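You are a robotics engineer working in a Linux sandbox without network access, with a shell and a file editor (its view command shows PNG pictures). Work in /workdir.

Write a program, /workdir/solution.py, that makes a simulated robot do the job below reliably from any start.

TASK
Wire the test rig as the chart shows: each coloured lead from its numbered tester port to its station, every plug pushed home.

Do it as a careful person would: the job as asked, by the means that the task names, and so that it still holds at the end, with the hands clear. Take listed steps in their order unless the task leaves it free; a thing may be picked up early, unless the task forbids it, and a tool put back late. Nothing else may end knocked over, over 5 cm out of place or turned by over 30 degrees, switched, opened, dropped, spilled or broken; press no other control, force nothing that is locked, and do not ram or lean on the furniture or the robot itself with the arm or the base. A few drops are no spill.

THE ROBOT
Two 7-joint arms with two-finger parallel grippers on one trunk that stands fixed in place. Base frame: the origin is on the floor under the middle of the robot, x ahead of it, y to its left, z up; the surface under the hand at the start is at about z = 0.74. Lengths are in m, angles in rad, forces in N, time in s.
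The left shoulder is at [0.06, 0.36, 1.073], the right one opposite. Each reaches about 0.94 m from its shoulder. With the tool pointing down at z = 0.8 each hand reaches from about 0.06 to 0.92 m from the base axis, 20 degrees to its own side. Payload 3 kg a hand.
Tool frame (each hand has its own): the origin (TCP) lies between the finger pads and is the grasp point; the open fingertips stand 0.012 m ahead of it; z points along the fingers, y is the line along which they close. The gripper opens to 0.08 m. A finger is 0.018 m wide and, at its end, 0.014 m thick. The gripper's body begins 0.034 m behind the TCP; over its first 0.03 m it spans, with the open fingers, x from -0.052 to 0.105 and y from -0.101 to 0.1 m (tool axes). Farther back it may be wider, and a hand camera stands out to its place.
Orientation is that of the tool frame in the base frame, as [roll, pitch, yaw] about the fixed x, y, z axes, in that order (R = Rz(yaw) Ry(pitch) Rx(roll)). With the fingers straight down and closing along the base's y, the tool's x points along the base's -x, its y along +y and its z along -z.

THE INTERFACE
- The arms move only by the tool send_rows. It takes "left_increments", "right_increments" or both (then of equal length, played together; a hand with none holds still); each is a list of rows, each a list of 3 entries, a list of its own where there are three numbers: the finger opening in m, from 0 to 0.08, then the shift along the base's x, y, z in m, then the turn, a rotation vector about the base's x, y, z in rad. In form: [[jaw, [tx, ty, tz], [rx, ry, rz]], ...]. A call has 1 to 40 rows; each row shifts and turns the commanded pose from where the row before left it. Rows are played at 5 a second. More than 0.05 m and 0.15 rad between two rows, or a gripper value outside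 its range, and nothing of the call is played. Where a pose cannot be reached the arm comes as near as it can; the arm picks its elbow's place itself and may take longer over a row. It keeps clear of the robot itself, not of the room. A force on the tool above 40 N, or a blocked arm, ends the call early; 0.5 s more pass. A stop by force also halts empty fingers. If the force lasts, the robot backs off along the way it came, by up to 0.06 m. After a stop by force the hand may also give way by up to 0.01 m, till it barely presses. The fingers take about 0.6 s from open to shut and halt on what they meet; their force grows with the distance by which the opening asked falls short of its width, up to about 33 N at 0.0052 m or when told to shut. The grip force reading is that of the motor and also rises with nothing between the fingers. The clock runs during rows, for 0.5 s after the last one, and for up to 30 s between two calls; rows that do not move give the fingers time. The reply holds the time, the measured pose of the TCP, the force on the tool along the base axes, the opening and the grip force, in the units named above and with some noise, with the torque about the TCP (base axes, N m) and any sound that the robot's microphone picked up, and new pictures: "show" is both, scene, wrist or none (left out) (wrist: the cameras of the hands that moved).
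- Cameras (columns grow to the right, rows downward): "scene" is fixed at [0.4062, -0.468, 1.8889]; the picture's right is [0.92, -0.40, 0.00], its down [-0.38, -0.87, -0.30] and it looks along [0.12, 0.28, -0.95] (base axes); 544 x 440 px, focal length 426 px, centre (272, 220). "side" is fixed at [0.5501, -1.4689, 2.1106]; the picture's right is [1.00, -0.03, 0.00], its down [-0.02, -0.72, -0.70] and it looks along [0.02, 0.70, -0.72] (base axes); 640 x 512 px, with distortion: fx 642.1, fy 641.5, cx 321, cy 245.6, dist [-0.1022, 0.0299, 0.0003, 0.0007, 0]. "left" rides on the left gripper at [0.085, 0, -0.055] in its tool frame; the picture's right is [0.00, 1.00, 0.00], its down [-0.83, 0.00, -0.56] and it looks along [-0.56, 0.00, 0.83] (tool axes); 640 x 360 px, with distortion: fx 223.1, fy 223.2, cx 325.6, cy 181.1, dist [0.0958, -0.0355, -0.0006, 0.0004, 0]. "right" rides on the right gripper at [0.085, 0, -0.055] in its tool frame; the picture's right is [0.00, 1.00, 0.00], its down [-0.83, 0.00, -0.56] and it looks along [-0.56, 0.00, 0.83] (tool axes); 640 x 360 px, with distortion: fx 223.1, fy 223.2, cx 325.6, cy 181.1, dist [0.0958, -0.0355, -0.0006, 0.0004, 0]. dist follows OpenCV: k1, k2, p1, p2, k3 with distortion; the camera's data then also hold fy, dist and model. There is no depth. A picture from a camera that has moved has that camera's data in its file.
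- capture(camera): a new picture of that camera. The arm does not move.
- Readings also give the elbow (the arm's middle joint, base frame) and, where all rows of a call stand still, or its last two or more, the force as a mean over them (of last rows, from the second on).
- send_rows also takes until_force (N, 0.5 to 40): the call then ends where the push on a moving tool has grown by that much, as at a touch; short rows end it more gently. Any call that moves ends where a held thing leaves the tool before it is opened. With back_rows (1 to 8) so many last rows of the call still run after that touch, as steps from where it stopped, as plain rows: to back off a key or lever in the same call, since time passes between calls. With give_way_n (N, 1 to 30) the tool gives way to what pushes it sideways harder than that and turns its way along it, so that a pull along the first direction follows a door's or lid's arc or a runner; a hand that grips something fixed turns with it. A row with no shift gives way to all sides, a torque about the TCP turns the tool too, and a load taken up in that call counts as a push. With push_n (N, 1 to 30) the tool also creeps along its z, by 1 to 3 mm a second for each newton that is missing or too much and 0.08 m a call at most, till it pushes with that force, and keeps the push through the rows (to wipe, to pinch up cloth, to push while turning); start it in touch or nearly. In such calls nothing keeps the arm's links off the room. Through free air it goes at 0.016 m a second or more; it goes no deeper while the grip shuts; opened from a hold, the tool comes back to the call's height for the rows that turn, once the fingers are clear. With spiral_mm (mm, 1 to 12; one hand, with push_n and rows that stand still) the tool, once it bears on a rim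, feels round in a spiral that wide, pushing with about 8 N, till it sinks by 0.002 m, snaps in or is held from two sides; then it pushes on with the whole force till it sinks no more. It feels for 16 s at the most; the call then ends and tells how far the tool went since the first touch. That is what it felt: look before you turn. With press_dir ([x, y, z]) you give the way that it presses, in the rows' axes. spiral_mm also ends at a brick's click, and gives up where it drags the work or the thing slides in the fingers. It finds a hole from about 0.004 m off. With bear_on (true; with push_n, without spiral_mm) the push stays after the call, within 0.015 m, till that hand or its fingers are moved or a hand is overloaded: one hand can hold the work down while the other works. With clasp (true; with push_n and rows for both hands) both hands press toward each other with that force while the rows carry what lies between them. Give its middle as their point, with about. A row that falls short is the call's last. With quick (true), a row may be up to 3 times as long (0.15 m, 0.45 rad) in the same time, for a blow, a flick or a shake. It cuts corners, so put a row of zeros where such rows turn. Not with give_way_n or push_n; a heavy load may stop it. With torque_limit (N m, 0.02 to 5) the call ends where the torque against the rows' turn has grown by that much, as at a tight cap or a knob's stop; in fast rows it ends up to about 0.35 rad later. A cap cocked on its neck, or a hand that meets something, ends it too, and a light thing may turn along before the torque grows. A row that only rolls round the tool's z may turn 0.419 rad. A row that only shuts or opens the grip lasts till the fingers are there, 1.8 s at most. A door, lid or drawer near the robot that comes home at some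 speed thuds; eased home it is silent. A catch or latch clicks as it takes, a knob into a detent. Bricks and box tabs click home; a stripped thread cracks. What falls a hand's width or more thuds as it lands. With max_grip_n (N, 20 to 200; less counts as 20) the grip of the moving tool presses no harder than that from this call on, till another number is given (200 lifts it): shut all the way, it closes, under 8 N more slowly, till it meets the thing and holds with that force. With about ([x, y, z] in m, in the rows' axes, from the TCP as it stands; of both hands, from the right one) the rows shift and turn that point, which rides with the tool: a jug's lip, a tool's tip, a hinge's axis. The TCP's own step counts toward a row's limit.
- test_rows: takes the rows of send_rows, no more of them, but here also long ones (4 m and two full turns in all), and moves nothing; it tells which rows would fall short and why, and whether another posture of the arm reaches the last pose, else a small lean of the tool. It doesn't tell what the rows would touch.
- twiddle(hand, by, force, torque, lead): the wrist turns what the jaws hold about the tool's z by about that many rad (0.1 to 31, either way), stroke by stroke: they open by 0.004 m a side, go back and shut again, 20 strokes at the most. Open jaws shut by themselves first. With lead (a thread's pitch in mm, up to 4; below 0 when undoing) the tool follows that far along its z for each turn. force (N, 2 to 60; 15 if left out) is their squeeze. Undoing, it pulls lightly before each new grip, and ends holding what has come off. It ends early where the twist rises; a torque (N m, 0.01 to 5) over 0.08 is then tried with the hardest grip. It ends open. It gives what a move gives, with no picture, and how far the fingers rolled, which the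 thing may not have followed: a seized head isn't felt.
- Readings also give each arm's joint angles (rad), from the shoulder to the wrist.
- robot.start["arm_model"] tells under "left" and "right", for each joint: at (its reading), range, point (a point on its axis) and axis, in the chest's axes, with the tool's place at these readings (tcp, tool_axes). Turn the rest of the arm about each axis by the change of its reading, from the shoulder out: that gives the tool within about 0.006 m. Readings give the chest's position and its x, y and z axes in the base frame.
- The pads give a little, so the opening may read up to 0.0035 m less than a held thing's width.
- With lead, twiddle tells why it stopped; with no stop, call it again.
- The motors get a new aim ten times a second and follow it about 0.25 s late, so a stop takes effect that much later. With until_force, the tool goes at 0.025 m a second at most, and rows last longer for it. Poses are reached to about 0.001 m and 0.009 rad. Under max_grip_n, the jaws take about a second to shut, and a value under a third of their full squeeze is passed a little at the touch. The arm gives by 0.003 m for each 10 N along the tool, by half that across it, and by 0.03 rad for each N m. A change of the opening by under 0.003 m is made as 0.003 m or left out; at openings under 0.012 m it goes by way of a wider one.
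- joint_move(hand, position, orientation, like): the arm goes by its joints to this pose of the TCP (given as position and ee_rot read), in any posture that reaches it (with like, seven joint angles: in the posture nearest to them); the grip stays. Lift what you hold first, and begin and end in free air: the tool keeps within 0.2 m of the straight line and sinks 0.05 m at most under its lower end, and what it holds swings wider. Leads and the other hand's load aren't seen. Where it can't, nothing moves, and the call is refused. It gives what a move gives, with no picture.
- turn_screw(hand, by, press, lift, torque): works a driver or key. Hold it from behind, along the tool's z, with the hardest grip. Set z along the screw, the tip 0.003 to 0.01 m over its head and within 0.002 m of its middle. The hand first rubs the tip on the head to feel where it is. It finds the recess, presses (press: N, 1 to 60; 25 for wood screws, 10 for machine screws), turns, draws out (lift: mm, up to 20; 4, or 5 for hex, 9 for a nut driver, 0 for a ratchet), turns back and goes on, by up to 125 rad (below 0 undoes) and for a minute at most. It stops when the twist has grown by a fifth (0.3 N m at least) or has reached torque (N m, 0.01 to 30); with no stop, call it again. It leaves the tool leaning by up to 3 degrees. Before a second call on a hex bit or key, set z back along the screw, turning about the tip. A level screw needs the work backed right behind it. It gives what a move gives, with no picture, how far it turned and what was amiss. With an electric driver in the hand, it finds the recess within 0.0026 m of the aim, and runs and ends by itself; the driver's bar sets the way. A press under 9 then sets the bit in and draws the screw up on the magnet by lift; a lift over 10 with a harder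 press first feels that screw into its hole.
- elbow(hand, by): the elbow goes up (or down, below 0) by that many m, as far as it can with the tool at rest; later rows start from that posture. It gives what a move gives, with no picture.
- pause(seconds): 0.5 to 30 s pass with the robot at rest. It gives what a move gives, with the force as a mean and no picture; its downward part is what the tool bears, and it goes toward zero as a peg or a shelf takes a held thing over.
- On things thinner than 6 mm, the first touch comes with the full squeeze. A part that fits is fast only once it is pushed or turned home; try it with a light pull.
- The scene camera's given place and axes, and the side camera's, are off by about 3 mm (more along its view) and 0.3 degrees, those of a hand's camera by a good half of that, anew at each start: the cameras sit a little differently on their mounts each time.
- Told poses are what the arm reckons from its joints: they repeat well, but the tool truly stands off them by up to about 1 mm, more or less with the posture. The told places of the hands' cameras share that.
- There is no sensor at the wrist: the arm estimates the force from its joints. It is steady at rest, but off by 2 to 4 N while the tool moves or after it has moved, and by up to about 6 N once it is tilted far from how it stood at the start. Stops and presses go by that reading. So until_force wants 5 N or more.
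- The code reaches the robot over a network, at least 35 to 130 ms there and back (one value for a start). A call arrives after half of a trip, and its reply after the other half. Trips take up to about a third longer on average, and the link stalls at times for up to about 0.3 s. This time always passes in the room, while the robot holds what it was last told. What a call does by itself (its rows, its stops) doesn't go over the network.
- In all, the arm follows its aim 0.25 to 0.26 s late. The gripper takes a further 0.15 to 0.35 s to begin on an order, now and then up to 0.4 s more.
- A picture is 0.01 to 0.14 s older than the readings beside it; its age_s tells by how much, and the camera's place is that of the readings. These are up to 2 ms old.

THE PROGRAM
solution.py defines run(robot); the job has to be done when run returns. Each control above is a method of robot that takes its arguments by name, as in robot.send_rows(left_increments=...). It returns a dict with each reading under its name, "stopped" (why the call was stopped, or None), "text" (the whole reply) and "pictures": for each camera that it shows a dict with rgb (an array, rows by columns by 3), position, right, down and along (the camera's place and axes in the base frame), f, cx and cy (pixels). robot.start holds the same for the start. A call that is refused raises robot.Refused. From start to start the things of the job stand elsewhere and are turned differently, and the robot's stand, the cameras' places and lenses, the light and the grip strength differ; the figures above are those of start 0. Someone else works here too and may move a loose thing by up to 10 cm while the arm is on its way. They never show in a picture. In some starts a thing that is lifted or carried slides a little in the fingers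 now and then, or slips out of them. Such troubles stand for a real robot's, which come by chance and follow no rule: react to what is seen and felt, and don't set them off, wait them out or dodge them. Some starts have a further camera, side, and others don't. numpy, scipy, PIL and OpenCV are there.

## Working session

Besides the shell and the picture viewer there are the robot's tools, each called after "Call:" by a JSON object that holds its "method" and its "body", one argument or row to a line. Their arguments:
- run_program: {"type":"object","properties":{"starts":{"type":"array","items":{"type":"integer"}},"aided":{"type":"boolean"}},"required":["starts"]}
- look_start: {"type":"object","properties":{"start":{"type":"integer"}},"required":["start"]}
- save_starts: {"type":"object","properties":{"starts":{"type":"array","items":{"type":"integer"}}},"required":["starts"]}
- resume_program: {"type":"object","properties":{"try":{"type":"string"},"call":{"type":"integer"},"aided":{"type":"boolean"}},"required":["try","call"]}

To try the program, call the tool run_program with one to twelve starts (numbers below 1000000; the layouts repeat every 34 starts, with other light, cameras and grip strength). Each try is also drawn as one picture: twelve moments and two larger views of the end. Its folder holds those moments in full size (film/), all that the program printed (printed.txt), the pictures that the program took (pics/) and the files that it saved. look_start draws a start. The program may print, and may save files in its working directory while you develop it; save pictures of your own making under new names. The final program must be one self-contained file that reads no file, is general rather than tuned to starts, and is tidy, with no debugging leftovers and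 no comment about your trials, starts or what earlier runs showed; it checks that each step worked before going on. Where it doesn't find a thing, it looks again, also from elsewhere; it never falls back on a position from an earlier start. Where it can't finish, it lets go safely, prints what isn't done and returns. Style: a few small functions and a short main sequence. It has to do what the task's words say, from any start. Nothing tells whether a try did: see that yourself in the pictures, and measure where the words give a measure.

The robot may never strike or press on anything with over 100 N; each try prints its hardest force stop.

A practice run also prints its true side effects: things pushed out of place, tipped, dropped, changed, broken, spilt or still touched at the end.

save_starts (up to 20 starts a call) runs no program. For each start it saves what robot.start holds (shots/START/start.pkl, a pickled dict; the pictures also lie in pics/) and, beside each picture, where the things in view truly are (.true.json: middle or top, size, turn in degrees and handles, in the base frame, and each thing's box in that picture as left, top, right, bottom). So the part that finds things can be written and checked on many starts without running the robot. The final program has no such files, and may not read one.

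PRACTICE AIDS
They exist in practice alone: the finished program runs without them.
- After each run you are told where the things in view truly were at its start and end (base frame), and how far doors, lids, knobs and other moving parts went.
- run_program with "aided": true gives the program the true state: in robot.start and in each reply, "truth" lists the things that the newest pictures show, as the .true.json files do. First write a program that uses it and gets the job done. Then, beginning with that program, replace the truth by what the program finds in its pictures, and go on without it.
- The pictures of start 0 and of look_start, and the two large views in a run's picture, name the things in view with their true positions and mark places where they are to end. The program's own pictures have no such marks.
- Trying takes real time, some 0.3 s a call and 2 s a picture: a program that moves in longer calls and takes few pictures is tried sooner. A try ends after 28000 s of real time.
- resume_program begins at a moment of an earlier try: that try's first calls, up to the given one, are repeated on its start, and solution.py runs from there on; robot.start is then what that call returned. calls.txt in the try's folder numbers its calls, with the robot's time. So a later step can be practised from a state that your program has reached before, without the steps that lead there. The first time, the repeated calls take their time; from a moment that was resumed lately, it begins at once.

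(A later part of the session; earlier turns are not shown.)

Call:
{"method": "run_program", "body": {
  "starts": [5,7,9,10,11,12,13,14],
  "aided": true
}}

```text
start 5: the program ran to its end; ended at 1959 s after 1148 calls; force stops 0; side effects: none; picture: runs/019_start5/film.png
truly, at the start (base frame, m): red lead middle [0.425, -0.291, 0.743]; red plug middle [0.375, -0.106, 0.747], turned 21.0 degrees; red plug middle [0.475, -0.476, 0.747], turned -171.0 degrees; white lead middle [0.52, -0.357, 0.743]; white plug middle [0.484, -0.168, 0.747], turned 15.0 degrees; white plug middle [0.554, -0.545, 0.747], turned -178.0 degrees; blue lead middle [0.636, 0.231, 0.743]; blue plug middle [0.694, 0.414, 0.747], turned -11.0 degrees; blue plug middle [0.577, 0.049, 0.747], turned 150.0 degrees; green lead middle [0.571, -0.349, 0.743]; green plug middle [0.533, -0.161, 0.747], turned 15.0 degrees; green plug middle [0.606, -0.538, 0.747], turned -177.0 degrees; orange lead middle [0.676, -0.398, 0.743]; orange plug middle [0.647, -0.209, 0.747], turned 12.0 degrees; orange plug middle [0.704, -0.588, 0.747], turned -179.0 degrees; yellow lead middle [0.425, 0.035, 0.743]
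truly, at the end (base frame, m): red lead middle [0.615, 0.1, 0.756]; red plug middle [0.71, 0.17, 0.78], turned 15.0 degrees; red plug middle [0.71, 0.03, 0.78], turned -101.0 degrees; white lead middle [0.633, 0.116, 0.757]; white plug middle [0.71, 0.24, 0.78], turned 91.0 degrees; white plug middle [0.71, -0.01, 0.779], turned -117.0 degrees; blue lead middle [0.615, 0.029, 0.758]; blue plug middle [0.708, -0.05, 0.78], turned 91.0 degrees; blue plug middle [0.71, 0.1, 0.78], turned -35.0 degrees; green lead middle [0.624, -0.218, 0.757]; green plug middle [0.71, -0.09, 0.78], turned 83.0 degrees; green plug middle [0.686, -0.363, 0.747], turned -99.0 degrees; orange lead middle [0.611, -0.204, 0.75]; orange plug middle [0.71, -0.28, 0.78], turned 59.0 degrees; orange plug middle [0.697, -0.114, 0.748], turned 73.0 degrees; yellow lead middle [0.635, -0.298, 0.758]
All leads are wired as the chart shows.

start 7: the program ran to its end; ended at 2062 s after 1186 calls; force stops 0; side effects: none; picture: runs/019_start7/film.png
truly, at the start (base frame, m): red lead middle [0.393, -0.17, 0.743]; red plug middle [0.421, 0.02, 0.747], turned -3.0 degrees; red plug middle [0.365, -0.36, 0.747], turned 166.0 degrees; white lead middle [0.633, -0.385, 0.745]; white plug middle [0.687, -0.202, 0.747], turned 157.0 degrees; white plug middle [0.592, -0.571, 0.747], turned -15.0 degrees; blue lead middle [0.7, 0.296, 0.743]; blue plug middle [0.735, 0.484, 0.747], turned -6.0 degrees; blue plug middle [0.669, 0.106, 0.747], turned 21.0 degrees; green lead middle [0.629, -0.223, 0.746]; green plug middle [0.579, -0.04, 0.747], turned 17.0 degrees; green plug middle [0.681, -0.406, 0.747], turned -152.0 degrees; orange lead middle [0.637, -0.315, 0.745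]; orange plug middle [0.641, -0.126, 0.747], turned -180.0 degrees; orange plug middle [0.639, -0.506, 0.747], turned 0.0 degrees; yellow lead middle [0.519, 0.13, 0.743]
truly, at the end (base frame, m): red lead middle [0.611, 0.156, 0.751]; red plug middle [0.699, 0.235, 0.748], turned -114.0 degrees; red plug middle [0.71, 0.08, 0.78], turned -95.0 degrees; white lead middle [0.625, 0.175, 0.759]; white plug middle [0.694, 0.036, 0.751], turned -151.0 degrees; white plug middle [0.71, 0.29, 0.78], turned -90.0 degrees; blue lead middle [0.615, 0.074, 0.758]; blue plug middle [0.708, 0.0, 0.78], turned 92.0 degrees; blue plug middle [0.709, 0.15, 0.781], turned -66.0 degrees; green lead middle [0.658, -0.185, 0.77]; green plug middle [0.71, -0.3, 0.78], turned -91.0 degrees; green plug middle [0.71, -0.04, 0.78], turned 87.0 degrees; orange lead middle [0.607, -0.156, 0.758]; orange plug middle [0.709, -0.23, 0.78], turned 88.0 degrees; orange plug middle [0.698, -0.073, 0.747], turned 103.0 degrees; yellow lead middle [0.635, -0.248, 0.759]
All leads are wired as the chart shows.

start 9: the program ran to its end; ended at 2021 s after 1144 calls; force stops 0; side effects: none; picture: runs/019_start9/film.png
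truly, at the start (base frame, m): red lead middle [0.555, -0.288, 0.743]; red plug middle [0.564, -0.097, 0.747], turned 3.0 degrees; red plug middle [0.545, -0.48, 0.747], turned 171.0 degrees; white lead middle [0.531, -0.193, 0.743]; white plug middle [0.529, -0.001, 0.747], turned 4.0 degrees; white plug middle [0.53, -0.384, 0.747], turned 172.0 degrees; blue lead middle [0.56, 0.167, 0.743]; blue plug middle [0.546, 0.359, 0.747], turned 11.0 degrees; blue plug middle [0.573, -0.024, 0.747], turned 172.0 degrees; green lead middle [0.621, -0.251, 0.743]; green plug middle [0.64, -0.061, 0.747], turned -2.0 degrees; green plug middle [0.599, -0.442, 0.747], turned 165.0 degrees; orange lead middle [0.683, -0.217, 0.743]; orange plug middle [0.676, -0.025, 0.747], turned 5.0 degrees; orange plug middle [0.689, -0.409, 0.747], turned 175.0 degrees; yellow lead middle [0.45, 0.133, 0.743]
truly, at the end (base frame, m): red lead middle [0.664, 0.202, 0.757]; red plug middle [0.758, 0.27, 0.78], turned 102.0 degrees; red plug middle [0.76, 0.13, 0.78], turned -78.0 degrees; white lead middle [0.682, 0.216, 0.759]; white plug middle [0.76, 0.34, 0.78], turned -104.0 degrees; white plug middle [0.757, 0.09, 0.781], turned -71.0 degrees; blue lead middle [0.664, 0.128, 0.759]; blue plug middle [0.758, 0.05, 0.781], turned -125.0 degrees; blue plug middle [0.76, 0.2, 0.78], turned -132.0 degrees; green lead middle [0.681, -0.117, 0.753]; green plug middle [0.742, -0.27, 0.748], turned 73.0 degrees; green plug middle [0.76, 0.01, 0.78], turned 92.0 degrees; orange lead middle [0.661, -0.092, 0.749]; orange plug middle [0.75, -0.023, 0.747], turned -99.0 degrees; orange plug middle [0.76, -0.18, 0.78], turned -93.0 degrees; yellow lead middle [0.683, -0.196, 0.759]
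All leads are wired as the chart shows.

start 10: the program ran to its end; ended at 1647 s after 973 calls; force stops 0; side effects: none; picture: runs/019_start10/film.png
truly, at the start (base frame, m): red lead middle [0.468, -0.161, 0.743]; red plug middle [0.44, 0.029, 0.747], turned 14.0 degrees; red plug middle [0.526, -0.345, 0.747], turned -168.0 degrees; white lead middle [0.513, -0.234, 0.743]; white plug middle [0.468, -0.047, 0.747], turned 17.0 degrees; white plug middle [0.557, -0.42, 0.747], turned -172.0 degrees; blue lead middle [0.508, 0.137, 0.743]; blue plug middle [0.484, 0.328, 0.747], turned 14.0 degrees; blue plug middle [0.53, -0.053, 0.747], turned 175.0 degrees; green lead middle [0.583, -0.312, 0.743]; green plug middle [0.587, -0.121, 0.747], turned 2.0 degrees; green plug middle [0.578, -0.504, 0.747], turned 173.0 degrees; orange lead middle [0.633, -0.231, 0.743]; orange plug middle [0.58, -0.046, 0.747], turned 19.0 degrees; orange plug middle [0.684, -0.416, 0.747], turned -170.0 degrees; yellow lead middle [0.406, 0.088, 0.743]
truly, at the end (base frame, m): red lead middle [0.615, 0.152, 0.752]; red plug middle [0.701, 0.233, 0.751], turned -126.0 degrees; red plug middle [0.71, 0.08, 0.78], turned -87.0 degrees; white lead middle [0.623, 0.173, 0.759]; white plug middle [0.71, 0.29, 0.78], turned -88.0 degrees; white plug middle [0.689, 0.03, 0.751], turned -93.0 degrees; blue lead middle [0.614, 0.078, 0.759]; blue plug middle [0.707, 0.0, 0.78], turned 89.0 degrees; blue plug middle [0.71, 0.15, 0.78], turned -77.0 degrees; green lead middle [0.624, -0.163, 0.754]; green plug middle [0.685, -0.31, 0.747], turned 77.0 degrees; green plug middle [0.71, -0.04, 0.78], turned 74.0 degrees; orange lead middle [0.609, -0.154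, 0.751]; orange plug middle [0.695, -0.059, 0.747], turned -94.0 degrees; orange plug middle [0.71, -0.23, 0.78], turned -37.0 degrees; yellow lead middle [0.634, -0.248, 0.758]
All leads are wired as the chart shows.

start 11: the program ran to its end; ended at 1951 s after 1081 calls; force stops 0; side effects: none; picture: runs/019_start11/film.png
truly, at the start (base frame, m): red lead middle [0.411, -0.268, 0.743]; red plug middle [0.434, -0.078, 0.747], turned -4.0 degrees; red plug middle [0.386, -0.458, 0.747], turned 168.0 degrees; white lead middle [0.619, -0.471, 0.743]; white plug middle [0.567, -0.288, 0.747], turned -69.0 degrees; white plug middle [0.665, -0.656, 0.747], turned -148.0 degrees; blue lead middle [0.576, 0.108, 0.743]; blue plug middle [0.583, 0.3, 0.747], turned 5.0 degrees; blue plug middle [0.568, -0.084, 0.747], turned 166.0 degrees; green lead middle [0.646, -0.404, 0.744]; green plug middle [0.681, -0.217, 0.747], turned -26.0 degrees; green plug middle [0.598, -0.588, 0.747], turned -116.0 degrees; orange lead middle [0.578, -0.374, 0.743]; orange plug middle [0.623, -0.187, 0.747], turned 156.0 degrees; orange plug middle [0.532, -0.56, 0.747], turned 30.0 degrees; yellow lead middle [0.435, 0.005, 0.743]
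truly, at the end (base frame, m): red lead middle [0.615, 0.049, 0.757]; red plug middle [0.71, 0.12, 0.78], turned 30.0 degrees; red plug middle [0.71, -0.02, 0.78], turned -33.0 degrees; white lead middle [0.619, 0.077, 0.757]; white plug middle [0.71, 0.19, 0.78], turned -85.0 degrees; white plug middle [0.686, -0.063, 0.75], turned -98.0 degrees; blue lead middle [0.614, -0.021, 0.757]; blue plug middle [0.707, -0.1, 0.78], turned 91.0 degrees; blue plug middle [0.71, 0.05, 0.78], turned -92.0 degrees; green lead middle [0.639, -0.272, 0.757]; green plug middle [0.71, -0.4, 0.78], turned -67.0 degrees; green plug middle [0.71, -0.14, 0.78], turned 91.0 degrees; orange lead middle [0.61, -0.261, 0.753]; orange plug middle [0.71, -0.33, 0.78], turned -90.0 degrees; orange plug middle [0.696, -0.173, 0.75], turned -64.0 degrees; yellow lead middle [0.634, -0.347, 0.758]
All leads are wired as the chart shows.

start 12: the program ran to its end; ended at 2101 s after 1249 calls; force stops 0; side effects: none; picture: runs/019_start12/film.png
truly, at the start (base frame, m): red lead middle [0.536, -0.32, 0.743]; red plug middle [0.563, -0.131, 0.747], turned -10.0 degrees; red plug middle [0.507, -0.509, 0.747], turned 173.0 degrees; white lead middle [0.56, -0.171, 0.743]; white plug middle [0.521, 0.017, 0.747], turned 165.0 degrees; white plug middle [0.595, -0.36, 0.747], turned 18.0 degrees; blue lead middle [0.632, 0.111, 0.743]; blue plug middle [0.646, 0.302, 0.747], turned 3.0 degrees; blue plug middle [0.618, -0.081, 0.747], turned 164.0 degrees; green lead middle [0.7, -0.355, 0.744]; green plug middle [0.673, -0.167, 0.747], turned -69.0 degrees; green plug middle [0.72, -0.545, 0.747], turned -153.0 degrees; orange lead middle [0.689, -0.27, 0.743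]; orange plug middle [0.704, -0.08, 0.747], turned -18.0 degrees; orange plug middle [0.675, -0.459, 0.747], turned -173.0 degrees; yellow lead middle [0.479, 0.134, 0.743]
truly, at the end (base frame, m): red lead middle [0.665, 0.15, 0.76]; red plug middle [0.76, 0.08, 0.78], turned -31.0 degrees; red plug middle [0.76, 0.22, 0.78], turned 28.0 degrees; white lead middle [0.679, 0.165, 0.749]; white plug middle [0.76, 0.29, 0.78], turned 54.0 degrees; white plug middle [0.75, 0.022, 0.747], turned -111.0 degrees; blue lead middle [0.665, 0.077, 0.755]; blue plug middle [0.76, 0.15, 0.78], turned 82.0 degrees; blue plug middle [0.759, -0.001, 0.779], turned -130.0 degrees; green lead middle [0.688, -0.174, 0.758]; green plug middle [0.756, -0.301, 0.78], turned 96.0 degrees; green plug middle [0.76, -0.04, 0.78], turned 90.0 degrees; orange lead middle [0.672, -0.145, 0.755]; orange plug middle [0.742, -0.073, 0.747], turned -147.0 degrees; orange plug middle [0.76, -0.23, 0.78], turned -91.0 degrees; yellow lead middle [0.683, -0.248, 0.761]
All leads are wired as the chart shows.

start 13: the program ran to its end; ended at 1961 s after 1133 calls; force stops 0; side effects: none; picture: runs/019_start13/film.png
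truly, at the start (base frame, m): red lead middle [0.489, -0.214, 0.743]; red plug middle [0.453, -0.026, 0.747], turned 16.0 degrees; red plug middle [0.523, -0.403, 0.747], turned -175.0 degrees; white lead middle [0.552, -0.323, 0.743]; white plug middle [0.499, -0.139, 0.747], turned 20.0 degrees; white plug middle [0.603, -0.508, 0.747], turned -173.0 degrees; blue lead middle [0.671, 0.179, 0.743]; blue plug middle [0.721, 0.364, 0.747], turned -8.0 degrees; blue plug middle [0.62, -0.006, 0.747], turned 153.0 degrees; green lead middle [0.754, -0.415, 0.743]; green plug middle [0.736, -0.224, 0.747], turned -177.0 degrees; green plug middle [0.77, -0.606, 0.747], turned 179.0 degrees; orange lead middle [0.721, -0.318, 0.743]; orange plug middle [0.744, -0.128, 0.747], turned -2.0 degrees; orange plug middle [0.72, -0.511, 0.747], turned 166.0 degrees; yellow lead middle [0.559, 0.077, 0.743]
truly, at the end (base frame, m): red lead middle [0.663, 0.1, 0.755]; red plug middle [0.753, 0.17, 0.78], turned -134.0 degrees; red plug middle [0.76, 0.03, 0.78], turned -107.0 degrees; white lead middle [0.671, 0.123, 0.757]; white plug middle [0.76, 0.24, 0.78], turned 33.0 degrees; white plug middle [0.739, -0.018, 0.749], turned -96.0 degrees; blue lead middle [0.664, 0.03, 0.759]; blue plug middle [0.758, -0.05, 0.78], turned 93.0 degrees; blue plug middle [0.76, 0.1, 0.78], turned -51.0 degrees; green lead middle [0.687, -0.222, 0.763]; green plug middle [0.76, -0.35, 0.78], turned -30.0 degrees; green plug middle [0.76, -0.09, 0.78], turned 91.0 degrees; orange lead middle [0.658, -0.199, 0.751]; orange plug middle [0.76, -0.28, 0.78], turned -48.0 degrees; orange plug middle [0.749, -0.121, 0.748], turned 72.0 degrees; yellow lead middle [0.685, -0.298, 0.757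]
All leads are wired as the chart shows.

start 14: the program ran to its end; ended at 2330 s after 1283 calls; force stops 0; side effects: none; picture: runs/019_start14/film.png
truly, at the start (base frame, m): red lead middle [0.505, -0.481, 0.743]; red plug middle [0.515, -0.289, 0.747], turned 5.0 degrees; red plug middle [0.495, -0.672, 0.747], turned 177.0 degrees; white lead middle [0.489, -0.402, 0.743]; white plug middle [0.496, -0.21, 0.747], turned -3.0 degrees; white plug middle [0.483, -0.593, 0.747], turned 59.0 degrees; blue lead middle [0.46, -0.022, 0.743]; blue plug middle [0.5, 0.165, 0.747], turned -5.0 degrees; blue plug middle [0.418, -0.21, 0.747], turned 156.0 degrees; green lead middle [0.639, -0.377, 0.743]; green plug middle [0.687, -0.193, 0.747], turned -55.0 degrees; green plug middle [0.59, -0.561, 0.747], turned 176.0 degrees; orange lead middle [0.646, -0.391, 0.744]; orange plug middle [0.597, -0.206, 0.747], turned 15.0 degrees; orange plug middle [0.664, -0.58, 0.747], turned 170.0 degrees; yellow lead middle [0.641, 0.183, 0.743]
truly, at the end (base frame, m): red lead middle [0.613, 0.002, 0.756]; red plug middle [0.704, 0.069, 0.78], turned -126.0 degrees; red plug middle [0.71, -0.07, 0.78], turned -86.0 degrees; white lead middle [0.621, 0.021, 0.752]; white plug middle [0.71, 0.139, 0.78], turned 123.0 degrees; white plug middle [0.685, -0.124, 0.747], turned -106.0 degrees; blue lead middle [0.615, -0.076, 0.757]; blue plug middle [0.71, 0.0, 0.78], turned -80.0 degrees; blue plug middle [0.709, -0.151, 0.779], turned -134.0 degrees; green lead middle [0.631, -0.321, 0.755]; green plug middle [0.688, -0.476, 0.747], turned 69.0 degrees; green plug middle [0.71, -0.19, 0.78], turned 90.0 degrees; orange lead middle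 [0.61, -0.302, 0.75]; orange plug middle [0.71, -0.38, 0.78], turned -96.0 degrees; orange plug middle [0.7, -0.22, 0.747], turned -91.0 degrees; yellow lead middle [0.632, -0.396, 0.758]
All leads are wired as the chart shows.
```

```bash
cd /workdir; ls; ls runs | tail -30; wc -l src/*.py; cat build.sh
```

```text
build.sh
exp
geo.py
ins.py
lib0.py
maps.py
mont.py
pics
rigs.pkl
runs
shots
show.py
sm.py
solution.py
src
src_v1
src_v2
start0
t10.py
t11.py
t12.py
t13.py
t2.py
t3.py
t4.py
t5.py
t6.py
t7.py
t8.py
t9.py
t_rig.py
tl.py
v
012_start9
013_start0
013_start1
013_start3
013_start6
014_start0
015_start0
016_start0
016_start1
016_start2
016_start4
016_start5
016_start6
016_start7
016_start8
017_start0
017_start3
017_start7
017_start8
018_start0
018_start5
018_start7
019_start10
019_start11
019_start12
019_start13
019_start14
019_start5
019_start7
019_start9
   97 src/a_cam.py
   96 src/b_rig.py
  127 src/c_leads.py
  120 src/d_arm.py
   94 src/e_survey.py
   51 src/f_fit.py
  225 src/g_hands.py
  217 src/h_plan.py
   62 src/z_main.py
 1089 total
#!/bin/bash
cd /workdir; cat src/*.py "$@" > solution.py; python -c "import ast;ast.parse(open('solution.py').read())"; wc -l solution.py
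```

```bash
cd /workdir; cat sm.py; python sm.py '019_*'; grep -E "RESULT|PROUD|STATE|ENDED|Trying" runs/019_start*/out.txt | cut -c1-200
```

```text
import sys,glob,re
for d in sorted(glob.glob('runs/'+sys.argv[1]),key=lambda d:int(d.split('start')[1])):
    try: T=open(d+'/out.txt').read().split('\n')
    except Exception: continue
    n=lambda p:sum(bool(re.search(p,l)) for l in T)
    print(d[5:],'maps',n('^MAP'),'pinch',n('^PINCH'),'rake',n('^RAKE'),'pick',n('^PICK'),'pull',n('^PULL'),'spiral',n('SPIRAL'),'joint',n('JOINT'),'short',n('SHORT'),'thud',n('thud'),'home',n('^STATE.*home'),'notHome',n('^STATE.*(proud|missing)'),'|',T[-3][:40],T[-2][:9])
    for l in T:
        if re.search('^Trying|^STATE.*(proud|missing)',l) or (l.startswith('CHART') and not l.endswith("{'red': (8, 0), 'white': (7, 1), 'blue': (9, 2), 'green': (11, 3), 'orange': (10, 4), 'yellow': (12, 5), 'purple': (13, 6)} 3")): print('     ',l[:130])
019_start5 maps 21 pinch 6 rake 1 pick 14 pull 0 spiral 0 joint 5 short 1 thud 0 home 17 notHome 4 | All leads are wired as the chart shows. real 1269
      STATE 11 missing
      STATE 1 proud
      STATE 8 proud
      STATE 4 missing
019_start7 maps 22 pinch 5 rake 1 pick 16 pull 0 spiral 0 joint 4 short 2 thud 0 home 16 notHome 4 | All leads are wired as the chart shows. real 1338
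      Trying anew: something lies under the fingers
      Trying anew: something lies under the fingers
      STATE 11 proud
      STATE 1 missing
      STATE 8 missing
      STATE 4 missing
019_start9 maps 23 pinch 4 rake 1 pick 16 pull 2 spiral 0 joint 2 short 0 thud 0 home 17 notHome 2 | All leads are wired as the chart shows. real 1285
      STATE 11 missing
      STATE 4 missing
019_start10 maps 18 pinch 4 rake 0 pick 14 pull 0 spiral 0 joint 1 short 0 thud 0 home 15 notHome 4 | All leads are wired as the chart shows. real 1055
      STATE 11 missing
      STATE 1 missing
      STATE 8 missing
      STATE 4 missing
019_start11 maps 19 pinch 5 rake 0 pick 14 pull 0 spiral 0 joint 6 short 0 thud 0 home 17 notHome 4 | All leads are wired as the chart shows. real 1182
      STATE 11 proud
      STATE 1 missing
      STATE 8 proud
      STATE 4 missing
019_start12 maps 22 pinch 5 rake 1 pick 15 pull 1 spiral 0 joint 4 short 2 thud 1 home 17 notHome 4 | All leads are wired as the chart shows. real 1323
      STATE 2 proud
      STATE 1 missing
      STATE 8 proud
      STATE 4 missing
019_start13 maps 24 pinch 5 rake 5 pick 14 pull 0 spiral 0 joint 2 short 1 thud 0 home 16 notHome 4 | All leads are wired as the chart shows. real 1239
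      STATE 11 proud
      STATE 1 missing
      STATE 8 missing
      STATE 4 missing
019_start14 maps 25 pinch 9 rake 0 pick 15 pull 1 spiral 0 joint 4 short 1 thud 0 home 15 notHome 5 | All leads are wired as the chart shows. real 1523
      STATE 2 proud
      STATE 11 missing
      STATE 1 missing
      STATE 8 missing
      STATE 4 missing
runs/019_start10/out.txt:STATE 8 home
runs/019_start10/out.txt:STATE 0 home
runs/019_start10/out.txt:STATE 1 home
runs/019_start10/out.txt:STATE 7 home
runs/019_start10/out.txt:STATE 9 home
runs/019_start10/out.txt:STATE 2 home
runs/019_start10/out.txt:STATE 3 home
runs/019_start10/out.txt:STATE 11 home
runs/019_start10/out.txt:STATE 10 home
runs/019_start10/out.txt:STATE 4 home
runs/019_start10/out.txt:STATE 12 home
runs/019_start10/out.txt:STATE 5 home
runs/019_start10/out.txt:STATE 13 home
runs/019_start10/out.txt:STATE 6 home
runs/019_start10/out.txt:RESULT []
runs/019_start10/out.txt:PROUD 2 0.005 [-1.9  0.4 -0.1] 
runs/019_start10/out.txt:STATE 2 home
runs/019_start10/out.txt:PROUD 11 0.007 [-6.5  0.1  0.2] 
runs/019_start10/out.txt:STATE 11 missing
runs/019_start10/out.txt:PROUD 1 0.0085 [-9.3  0.2  0.3] pop
runs/019_start10/out.txt:STATE 1 missing
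runs/019_start10/out.txt:PROUD 8 0.006 [-6.  -0.4 -0.3] 
runs/019_start10/out.txt:STATE 8 missing
runs/019_start10/out.txt:PROUD 4 0.01 [-9.2 -0.5  0.1] pop
runs/019_start10/out.txt:STATE 4 missing
runs/019_start11/out.txt:STATE 8 home
runs/019_start11/out.txt:STATE 0 home
runs/019_start11/out.txt:STATE 1 home
runs/019_start11/out.txt:STATE 7 home
runs/019_start11/out.txt:STATE 9 home
runs/019_start11/out.txt:STATE 2 home
runs/019_start11/out.txt:STATE 3 home
runs/019_start11/out.txt:STATE 11 home
runs/019_start11/out.txt:STATE 10 home
runs/019_start11/out.txt:STATE 4 home
runs/019_start11/out.txt:STATE 12 home
runs/019_start11/out.txt:STATE 5 home
runs/019_start11/out.txt:STATE 13 home
runs/019_start11/out.txt:STATE 6 home
runs/019_start11/out.txt:RESULT []
runs/019_start11/out.txt:PROUD 2 0.005 [-2.4  0.9 -0.7] 
runs/019_start11/out.txt:STATE 2 home
runs/019_start11/out.txt:PROUD 11 0.007 [-3.9  0.   0.4] 
runs/019_start11/out.txt:STATE 11 proud
runs/019_start11/out.txt:STATE 11 home
runs/019_start11/out.txt:PROUD 1 0.0085 [-8.4  0.9 -0.6] pop
runs/019_start11/out.txt:STATE 1 missing
runs/019_start11/out.txt:PROUD 8 0.006 [-3.   0.7  0.4] 
runs/019_start11/out.txt:STATE 8 proud
runs/019_start11/out.txt:STATE 8 home
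runs/019_start11/out.txt:PROUD 4 0.01 [-9.9  0.7 -0.6] pop
runs/019_start11/out.txt:STATE 4 missing
runs/019_start12/out.txt:STATE 8 home
runs/019_start12/out.txt:STATE 0 home
runs/019_start12/out.txt:STATE 1 home
runs/019_start12/out.txt:STATE 7 home
runs/019_start12/out.txt:STATE 9 home
runs/019_start12/out.txt:STATE 2 home
runs/019_start12/out.txt:STATE 3 home
runs/019_start12/out.txt:STATE 11 home
runs/019_start12/out.txt:STATE 10 home
runs/019_start12/out.txt:STATE 4 home
runs/019_start12/out.txt:STATE 12 home
runs/019_start12/out.txt:STATE 5 home
runs/019_start12/out.txt:STATE 13 home
runs/019_start12/out.txt:STATE 6 home
runs/019_start12/out.txt:RESULT []
runs/019_start12/out.txt:PROUD 2 0.005 [-2.6  0.4 -0.1] 
runs/019_start12/out.txt:STATE 2 proud
runs/019_start12/out.txt:STATE 2 home
runs/019_start12/out.txt:PROUD 11 0.007 [-4.2 -0.2  1.1] 
runs/019_start12/out.txt:STATE 11 home
runs/019_start12/out.txt:PROUD 1 0.0085 [-8.3  0.6 -0.1] pop
runs/019_start12/out.txt:STATE 1 missing
runs/019_start12/out.txt:PROUD 8 0.006 [-6.2  0.1 -0.1] 
runs/019_start12/out.txt:STATE 8 proud
runs/019_start12/out.txt:STATE 8 home
runs/019_start12/out.txt:PROUD 4 0.01 [-10.4  -0.3   0.4] pop
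runs/019_start12/out.txt:STATE 4 missing
runs/019_start13/out.txt:STATE 8 home
runs/019_start13/out.txt:STATE 0 home
runs/019_start13/out.txt:STATE 1 home
runs/019_start13/out.txt:STATE 7 home
runs/019_start13/out.txt:STATE 9 home
runs/019_start13/out.txt:STATE 2 home
runs/019_start13/out.txt:STATE 3 home
runs/019_start13/out.txt:STATE 11 home
runs/019_start13/out.txt:STATE 10 home
runs/019_start13/out.txt:STATE 4 home
runs/019_start13/out.txt:STATE 12 home
runs/019_start13/out.txt:STATE 5 home
runs/019_start13/out.txt:STATE 13 home
runs/019_start13/out.txt:STATE 6 home
runs/019_start13/out.txt:RESULT []
runs/019_start13/out.txt:PROUD 2 0.005 [-1.8  0.5 -0.2] 
runs/019_start13/out.txt:STATE 2 home
runs/019_start13/out.txt:PROUD 11 0.007 [-4.  -0.4  0.3] 
runs/019_start13/out.txt:STATE 11 proud
runs/019_start13/out.txt:STATE 11 home
runs/019_start13/out.txt:PROUD 1 0.0085 [-8.9  0.1 -0.4] pop
runs/019_start13/out.txt:STATE 1 missing
runs/019_start13/out.txt:PROUD 8 0.006 [-5.5  0.2 -0.7] 
runs/019_start13/out.txt:STATE 8 missing
runs/019_start13/out.txt:PROUD 4 0.01 [-10.1   0.3   0.2] pop
runs/019_start13/out.txt:STATE 4 missing
runs/019_start14/out.txt:STATE 8 home
runs/019_start14/out.txt:STATE 0 home
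runs/019_start14/out.txt:STATE 1 home
runs/019_start14/out.txt:STATE 7 home
runs/019_start14/out.txt:STATE 9 home
runs/019_start14/out.txt:STATE 2 home
runs/019_start14/out.txt:STATE 3 home
runs/019_start14/out.txt:STATE 11 home
runs/019_start14/out.txt:STATE 10 home
runs/019_start14/out.txt:STATE 4 home
runs/019_start14/out.txt:STATE 12 home
runs/019_start14/out.txt:STATE 5 home
runs/019_start14/out.txt:STATE 13 home
runs/019_start14/out.txt:STATE 6 home
runs/019_start14/out.txt:RESULT []
runs/019_start14/out.txt:PROUD 2 0.005 [-2.6  1.1  0.1] 
runs/019_start14/out.txt:STATE 2 proud
runs/019_start14/out.txt:STATE 2 home
runs/019_start14/out.txt:PROUD 11 0.007 [-7.7 -0.3  0.6] pop
runs/019_start14/out.txt:STATE 11 missing
runs/019_start14/out.txt:PROUD 1 0.0085 [-8.6  1.  -0.1] pop
runs/019_start14/out.txt:STATE 1 missing
runs/019_start14/out.txt:PROUD 8 0.006 [-5.6  0.9  0.5] 
runs/019_start14/out.txt:STATE 8 missing
runs/019_start14/out.txt:PROUD 4 0.01 [-10.4  -0.2  -0.3] pop
runs/019_start14/out.txt:STATE 4 missing
runs/019_start5/out.txt:STATE 8 home
runs/019_start5/out.txt:STATE 0 home
runs/019_start5/out.txt:STATE 1 home
runs/019_start5/out.txt:STATE 7 home
runs/019_start5/out.txt:STATE 9 home
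runs/019_start5/out.txt:STATE 2 home
runs/019_start5/out.txt:STATE 3 home
runs/019_start5/out.txt:STATE 11 home
runs/019_start5/out.txt:STATE 10 home
runs/019_start5/out.txt:STATE 4 home
runs/019_start5/out.txt:STATE 12 home
runs/019_start5/out.txt:STATE 5 home
runs/019_start5/out.txt:STATE 13 home
runs/019_start5/out.txt:STATE 6 home
runs/019_start5/out.txt:RESULT []
runs/019_start5/out.txt:PROUD 2 0.005 [-1.6  0.7 -0.2] 
runs/019_start5/out.txt:STATE 2 home
runs/019_start5/out.txt:PROUD 11 0.007 [-6.3  0.2 -0.6] 
runs/019_start5/out.txt:STATE 11 missing
runs/019_start5/out.txt:PROUD 1 0.0085 [-4.5  0.5  0.2] 
runs/019_start5/out.txt:STATE 1 proud
runs/019_start5/out.txt:STATE 1 home
runs/019_start5/out.txt:PROUD 8 0.006 [-3.9  0.4  0.6] 
runs/019_start5/out.txt:STATE 8 proud
runs/019_start5/out.txt:STATE 8 home
runs/019_start5/out.txt:PROUD 4 0.01 [-9.6  0.   0.3] pop
runs/019_start5/out.txt:STATE 4 missing
runs/019_start7/out.txt:Trying anew: something lies under the fingers
runs/019_start7/out.txt:Trying anew: something lies under the fingers
runs/019_start7/out.txt:STATE 8 home
runs/019_start7/out.txt:STATE 0 home
runs/019_start7/out.txt:STATE 1 home
runs/019_start7/out.txt:STATE 7 home
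runs/019_start7/out.txt:STATE 9 home
runs/019_start7/out.txt:STATE 2 home
runs/019_start7/out.txt:STATE 3 home
runs/019_start7/out.txt:STATE 11 home
runs/019_start7/out.txt:STATE 10 home
runs/019_start7/out.txt:STATE 4 home
runs/019_start7/out.txt:STATE 12 home
runs/019_start7/out.txt:STATE 5 home
runs/019_start7/out.txt:STATE 13 home
runs/019_start7/out.txt:STATE 6 home
runs/019_start7/out.txt:RESULT []
runs/019_start7/out.txt:PROUD 2 0.005 [-1.9  0.4  0.6] 
runs/019_start7/out.txt:STATE 2 home
runs/019_start7/out.txt:PROUD 11 0.007 [-4.3  0.1  0.6] 
runs/019_start7/out.txt:STATE 11 proud
runs/019_start7/out.txt:STATE 11 home
runs/019_start7/out.txt:PROUD 1 0.0085 [-9.3  0.2 -0.1] pop
runs/019_start7/out.txt:STATE 1 missing
runs/019_start7/out.txt:PROUD 8 0.006 [-7.2  0.5 -0.6] pop
runs/019_start7/out.txt:STATE 8 missing
runs/019_start7/out.txt:PROUD 4 0.01 [-10.8  -0.3  -0. ] pop
runs/019_start7/out.txt:STATE 4 missing
runs/019_start9/out.txt:STATE 8 home
runs/019_start9/out.txt:STATE 0 home
runs/019_start9/out.txt:STATE 1 home
runs/019_start9/out.txt:STATE 7 home
runs/019_start9/out.txt:STATE 9 home
runs/019_start9/out.txt:STATE 2 home
runs/019_start9/out.txt:STATE 3 home
runs/019_start9/out.txt:STATE 11 home
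runs/019_start9/out.txt:STATE 10 home
runs/019_start9/out.txt:STATE 4 home
runs/019_start9/out.txt:STATE 12 home
runs/019_start9/out.txt:STATE 5 home
runs/019_start9/out.txt:STATE 13 home
runs/019_start9/out.txt:STATE 6 home
runs/019_start9/out.txt:RESULT []
runs/019_start9/out.txt:PROUD 2 0.005 [-1.4  0.8  0.4] 
runs/019_start9/out.txt:STATE 2 home
runs/019_start9/out.txt:PROUD 11 0.007 [-7.5 -0.1 -0.3] pop
runs/019_start9/out.txt:STATE 11 missing
runs/019_start9/out.txt:PROUD 1 0.0085 [-3.9  0.2  1.3] 
runs/019_start9/out.txt:STATE 1 home
runs/019_start9/out.txt:PROUD 8 0.006 [-2.4 -0.2  0.1] 
runs/019_start9/out.txt:STATE 8 home
runs/019_start9/out.txt:PROUD 4 0.01 [-9.9  0.5 -0. ] pop
runs/019_start9/out.txt:STATE 4 missing
```

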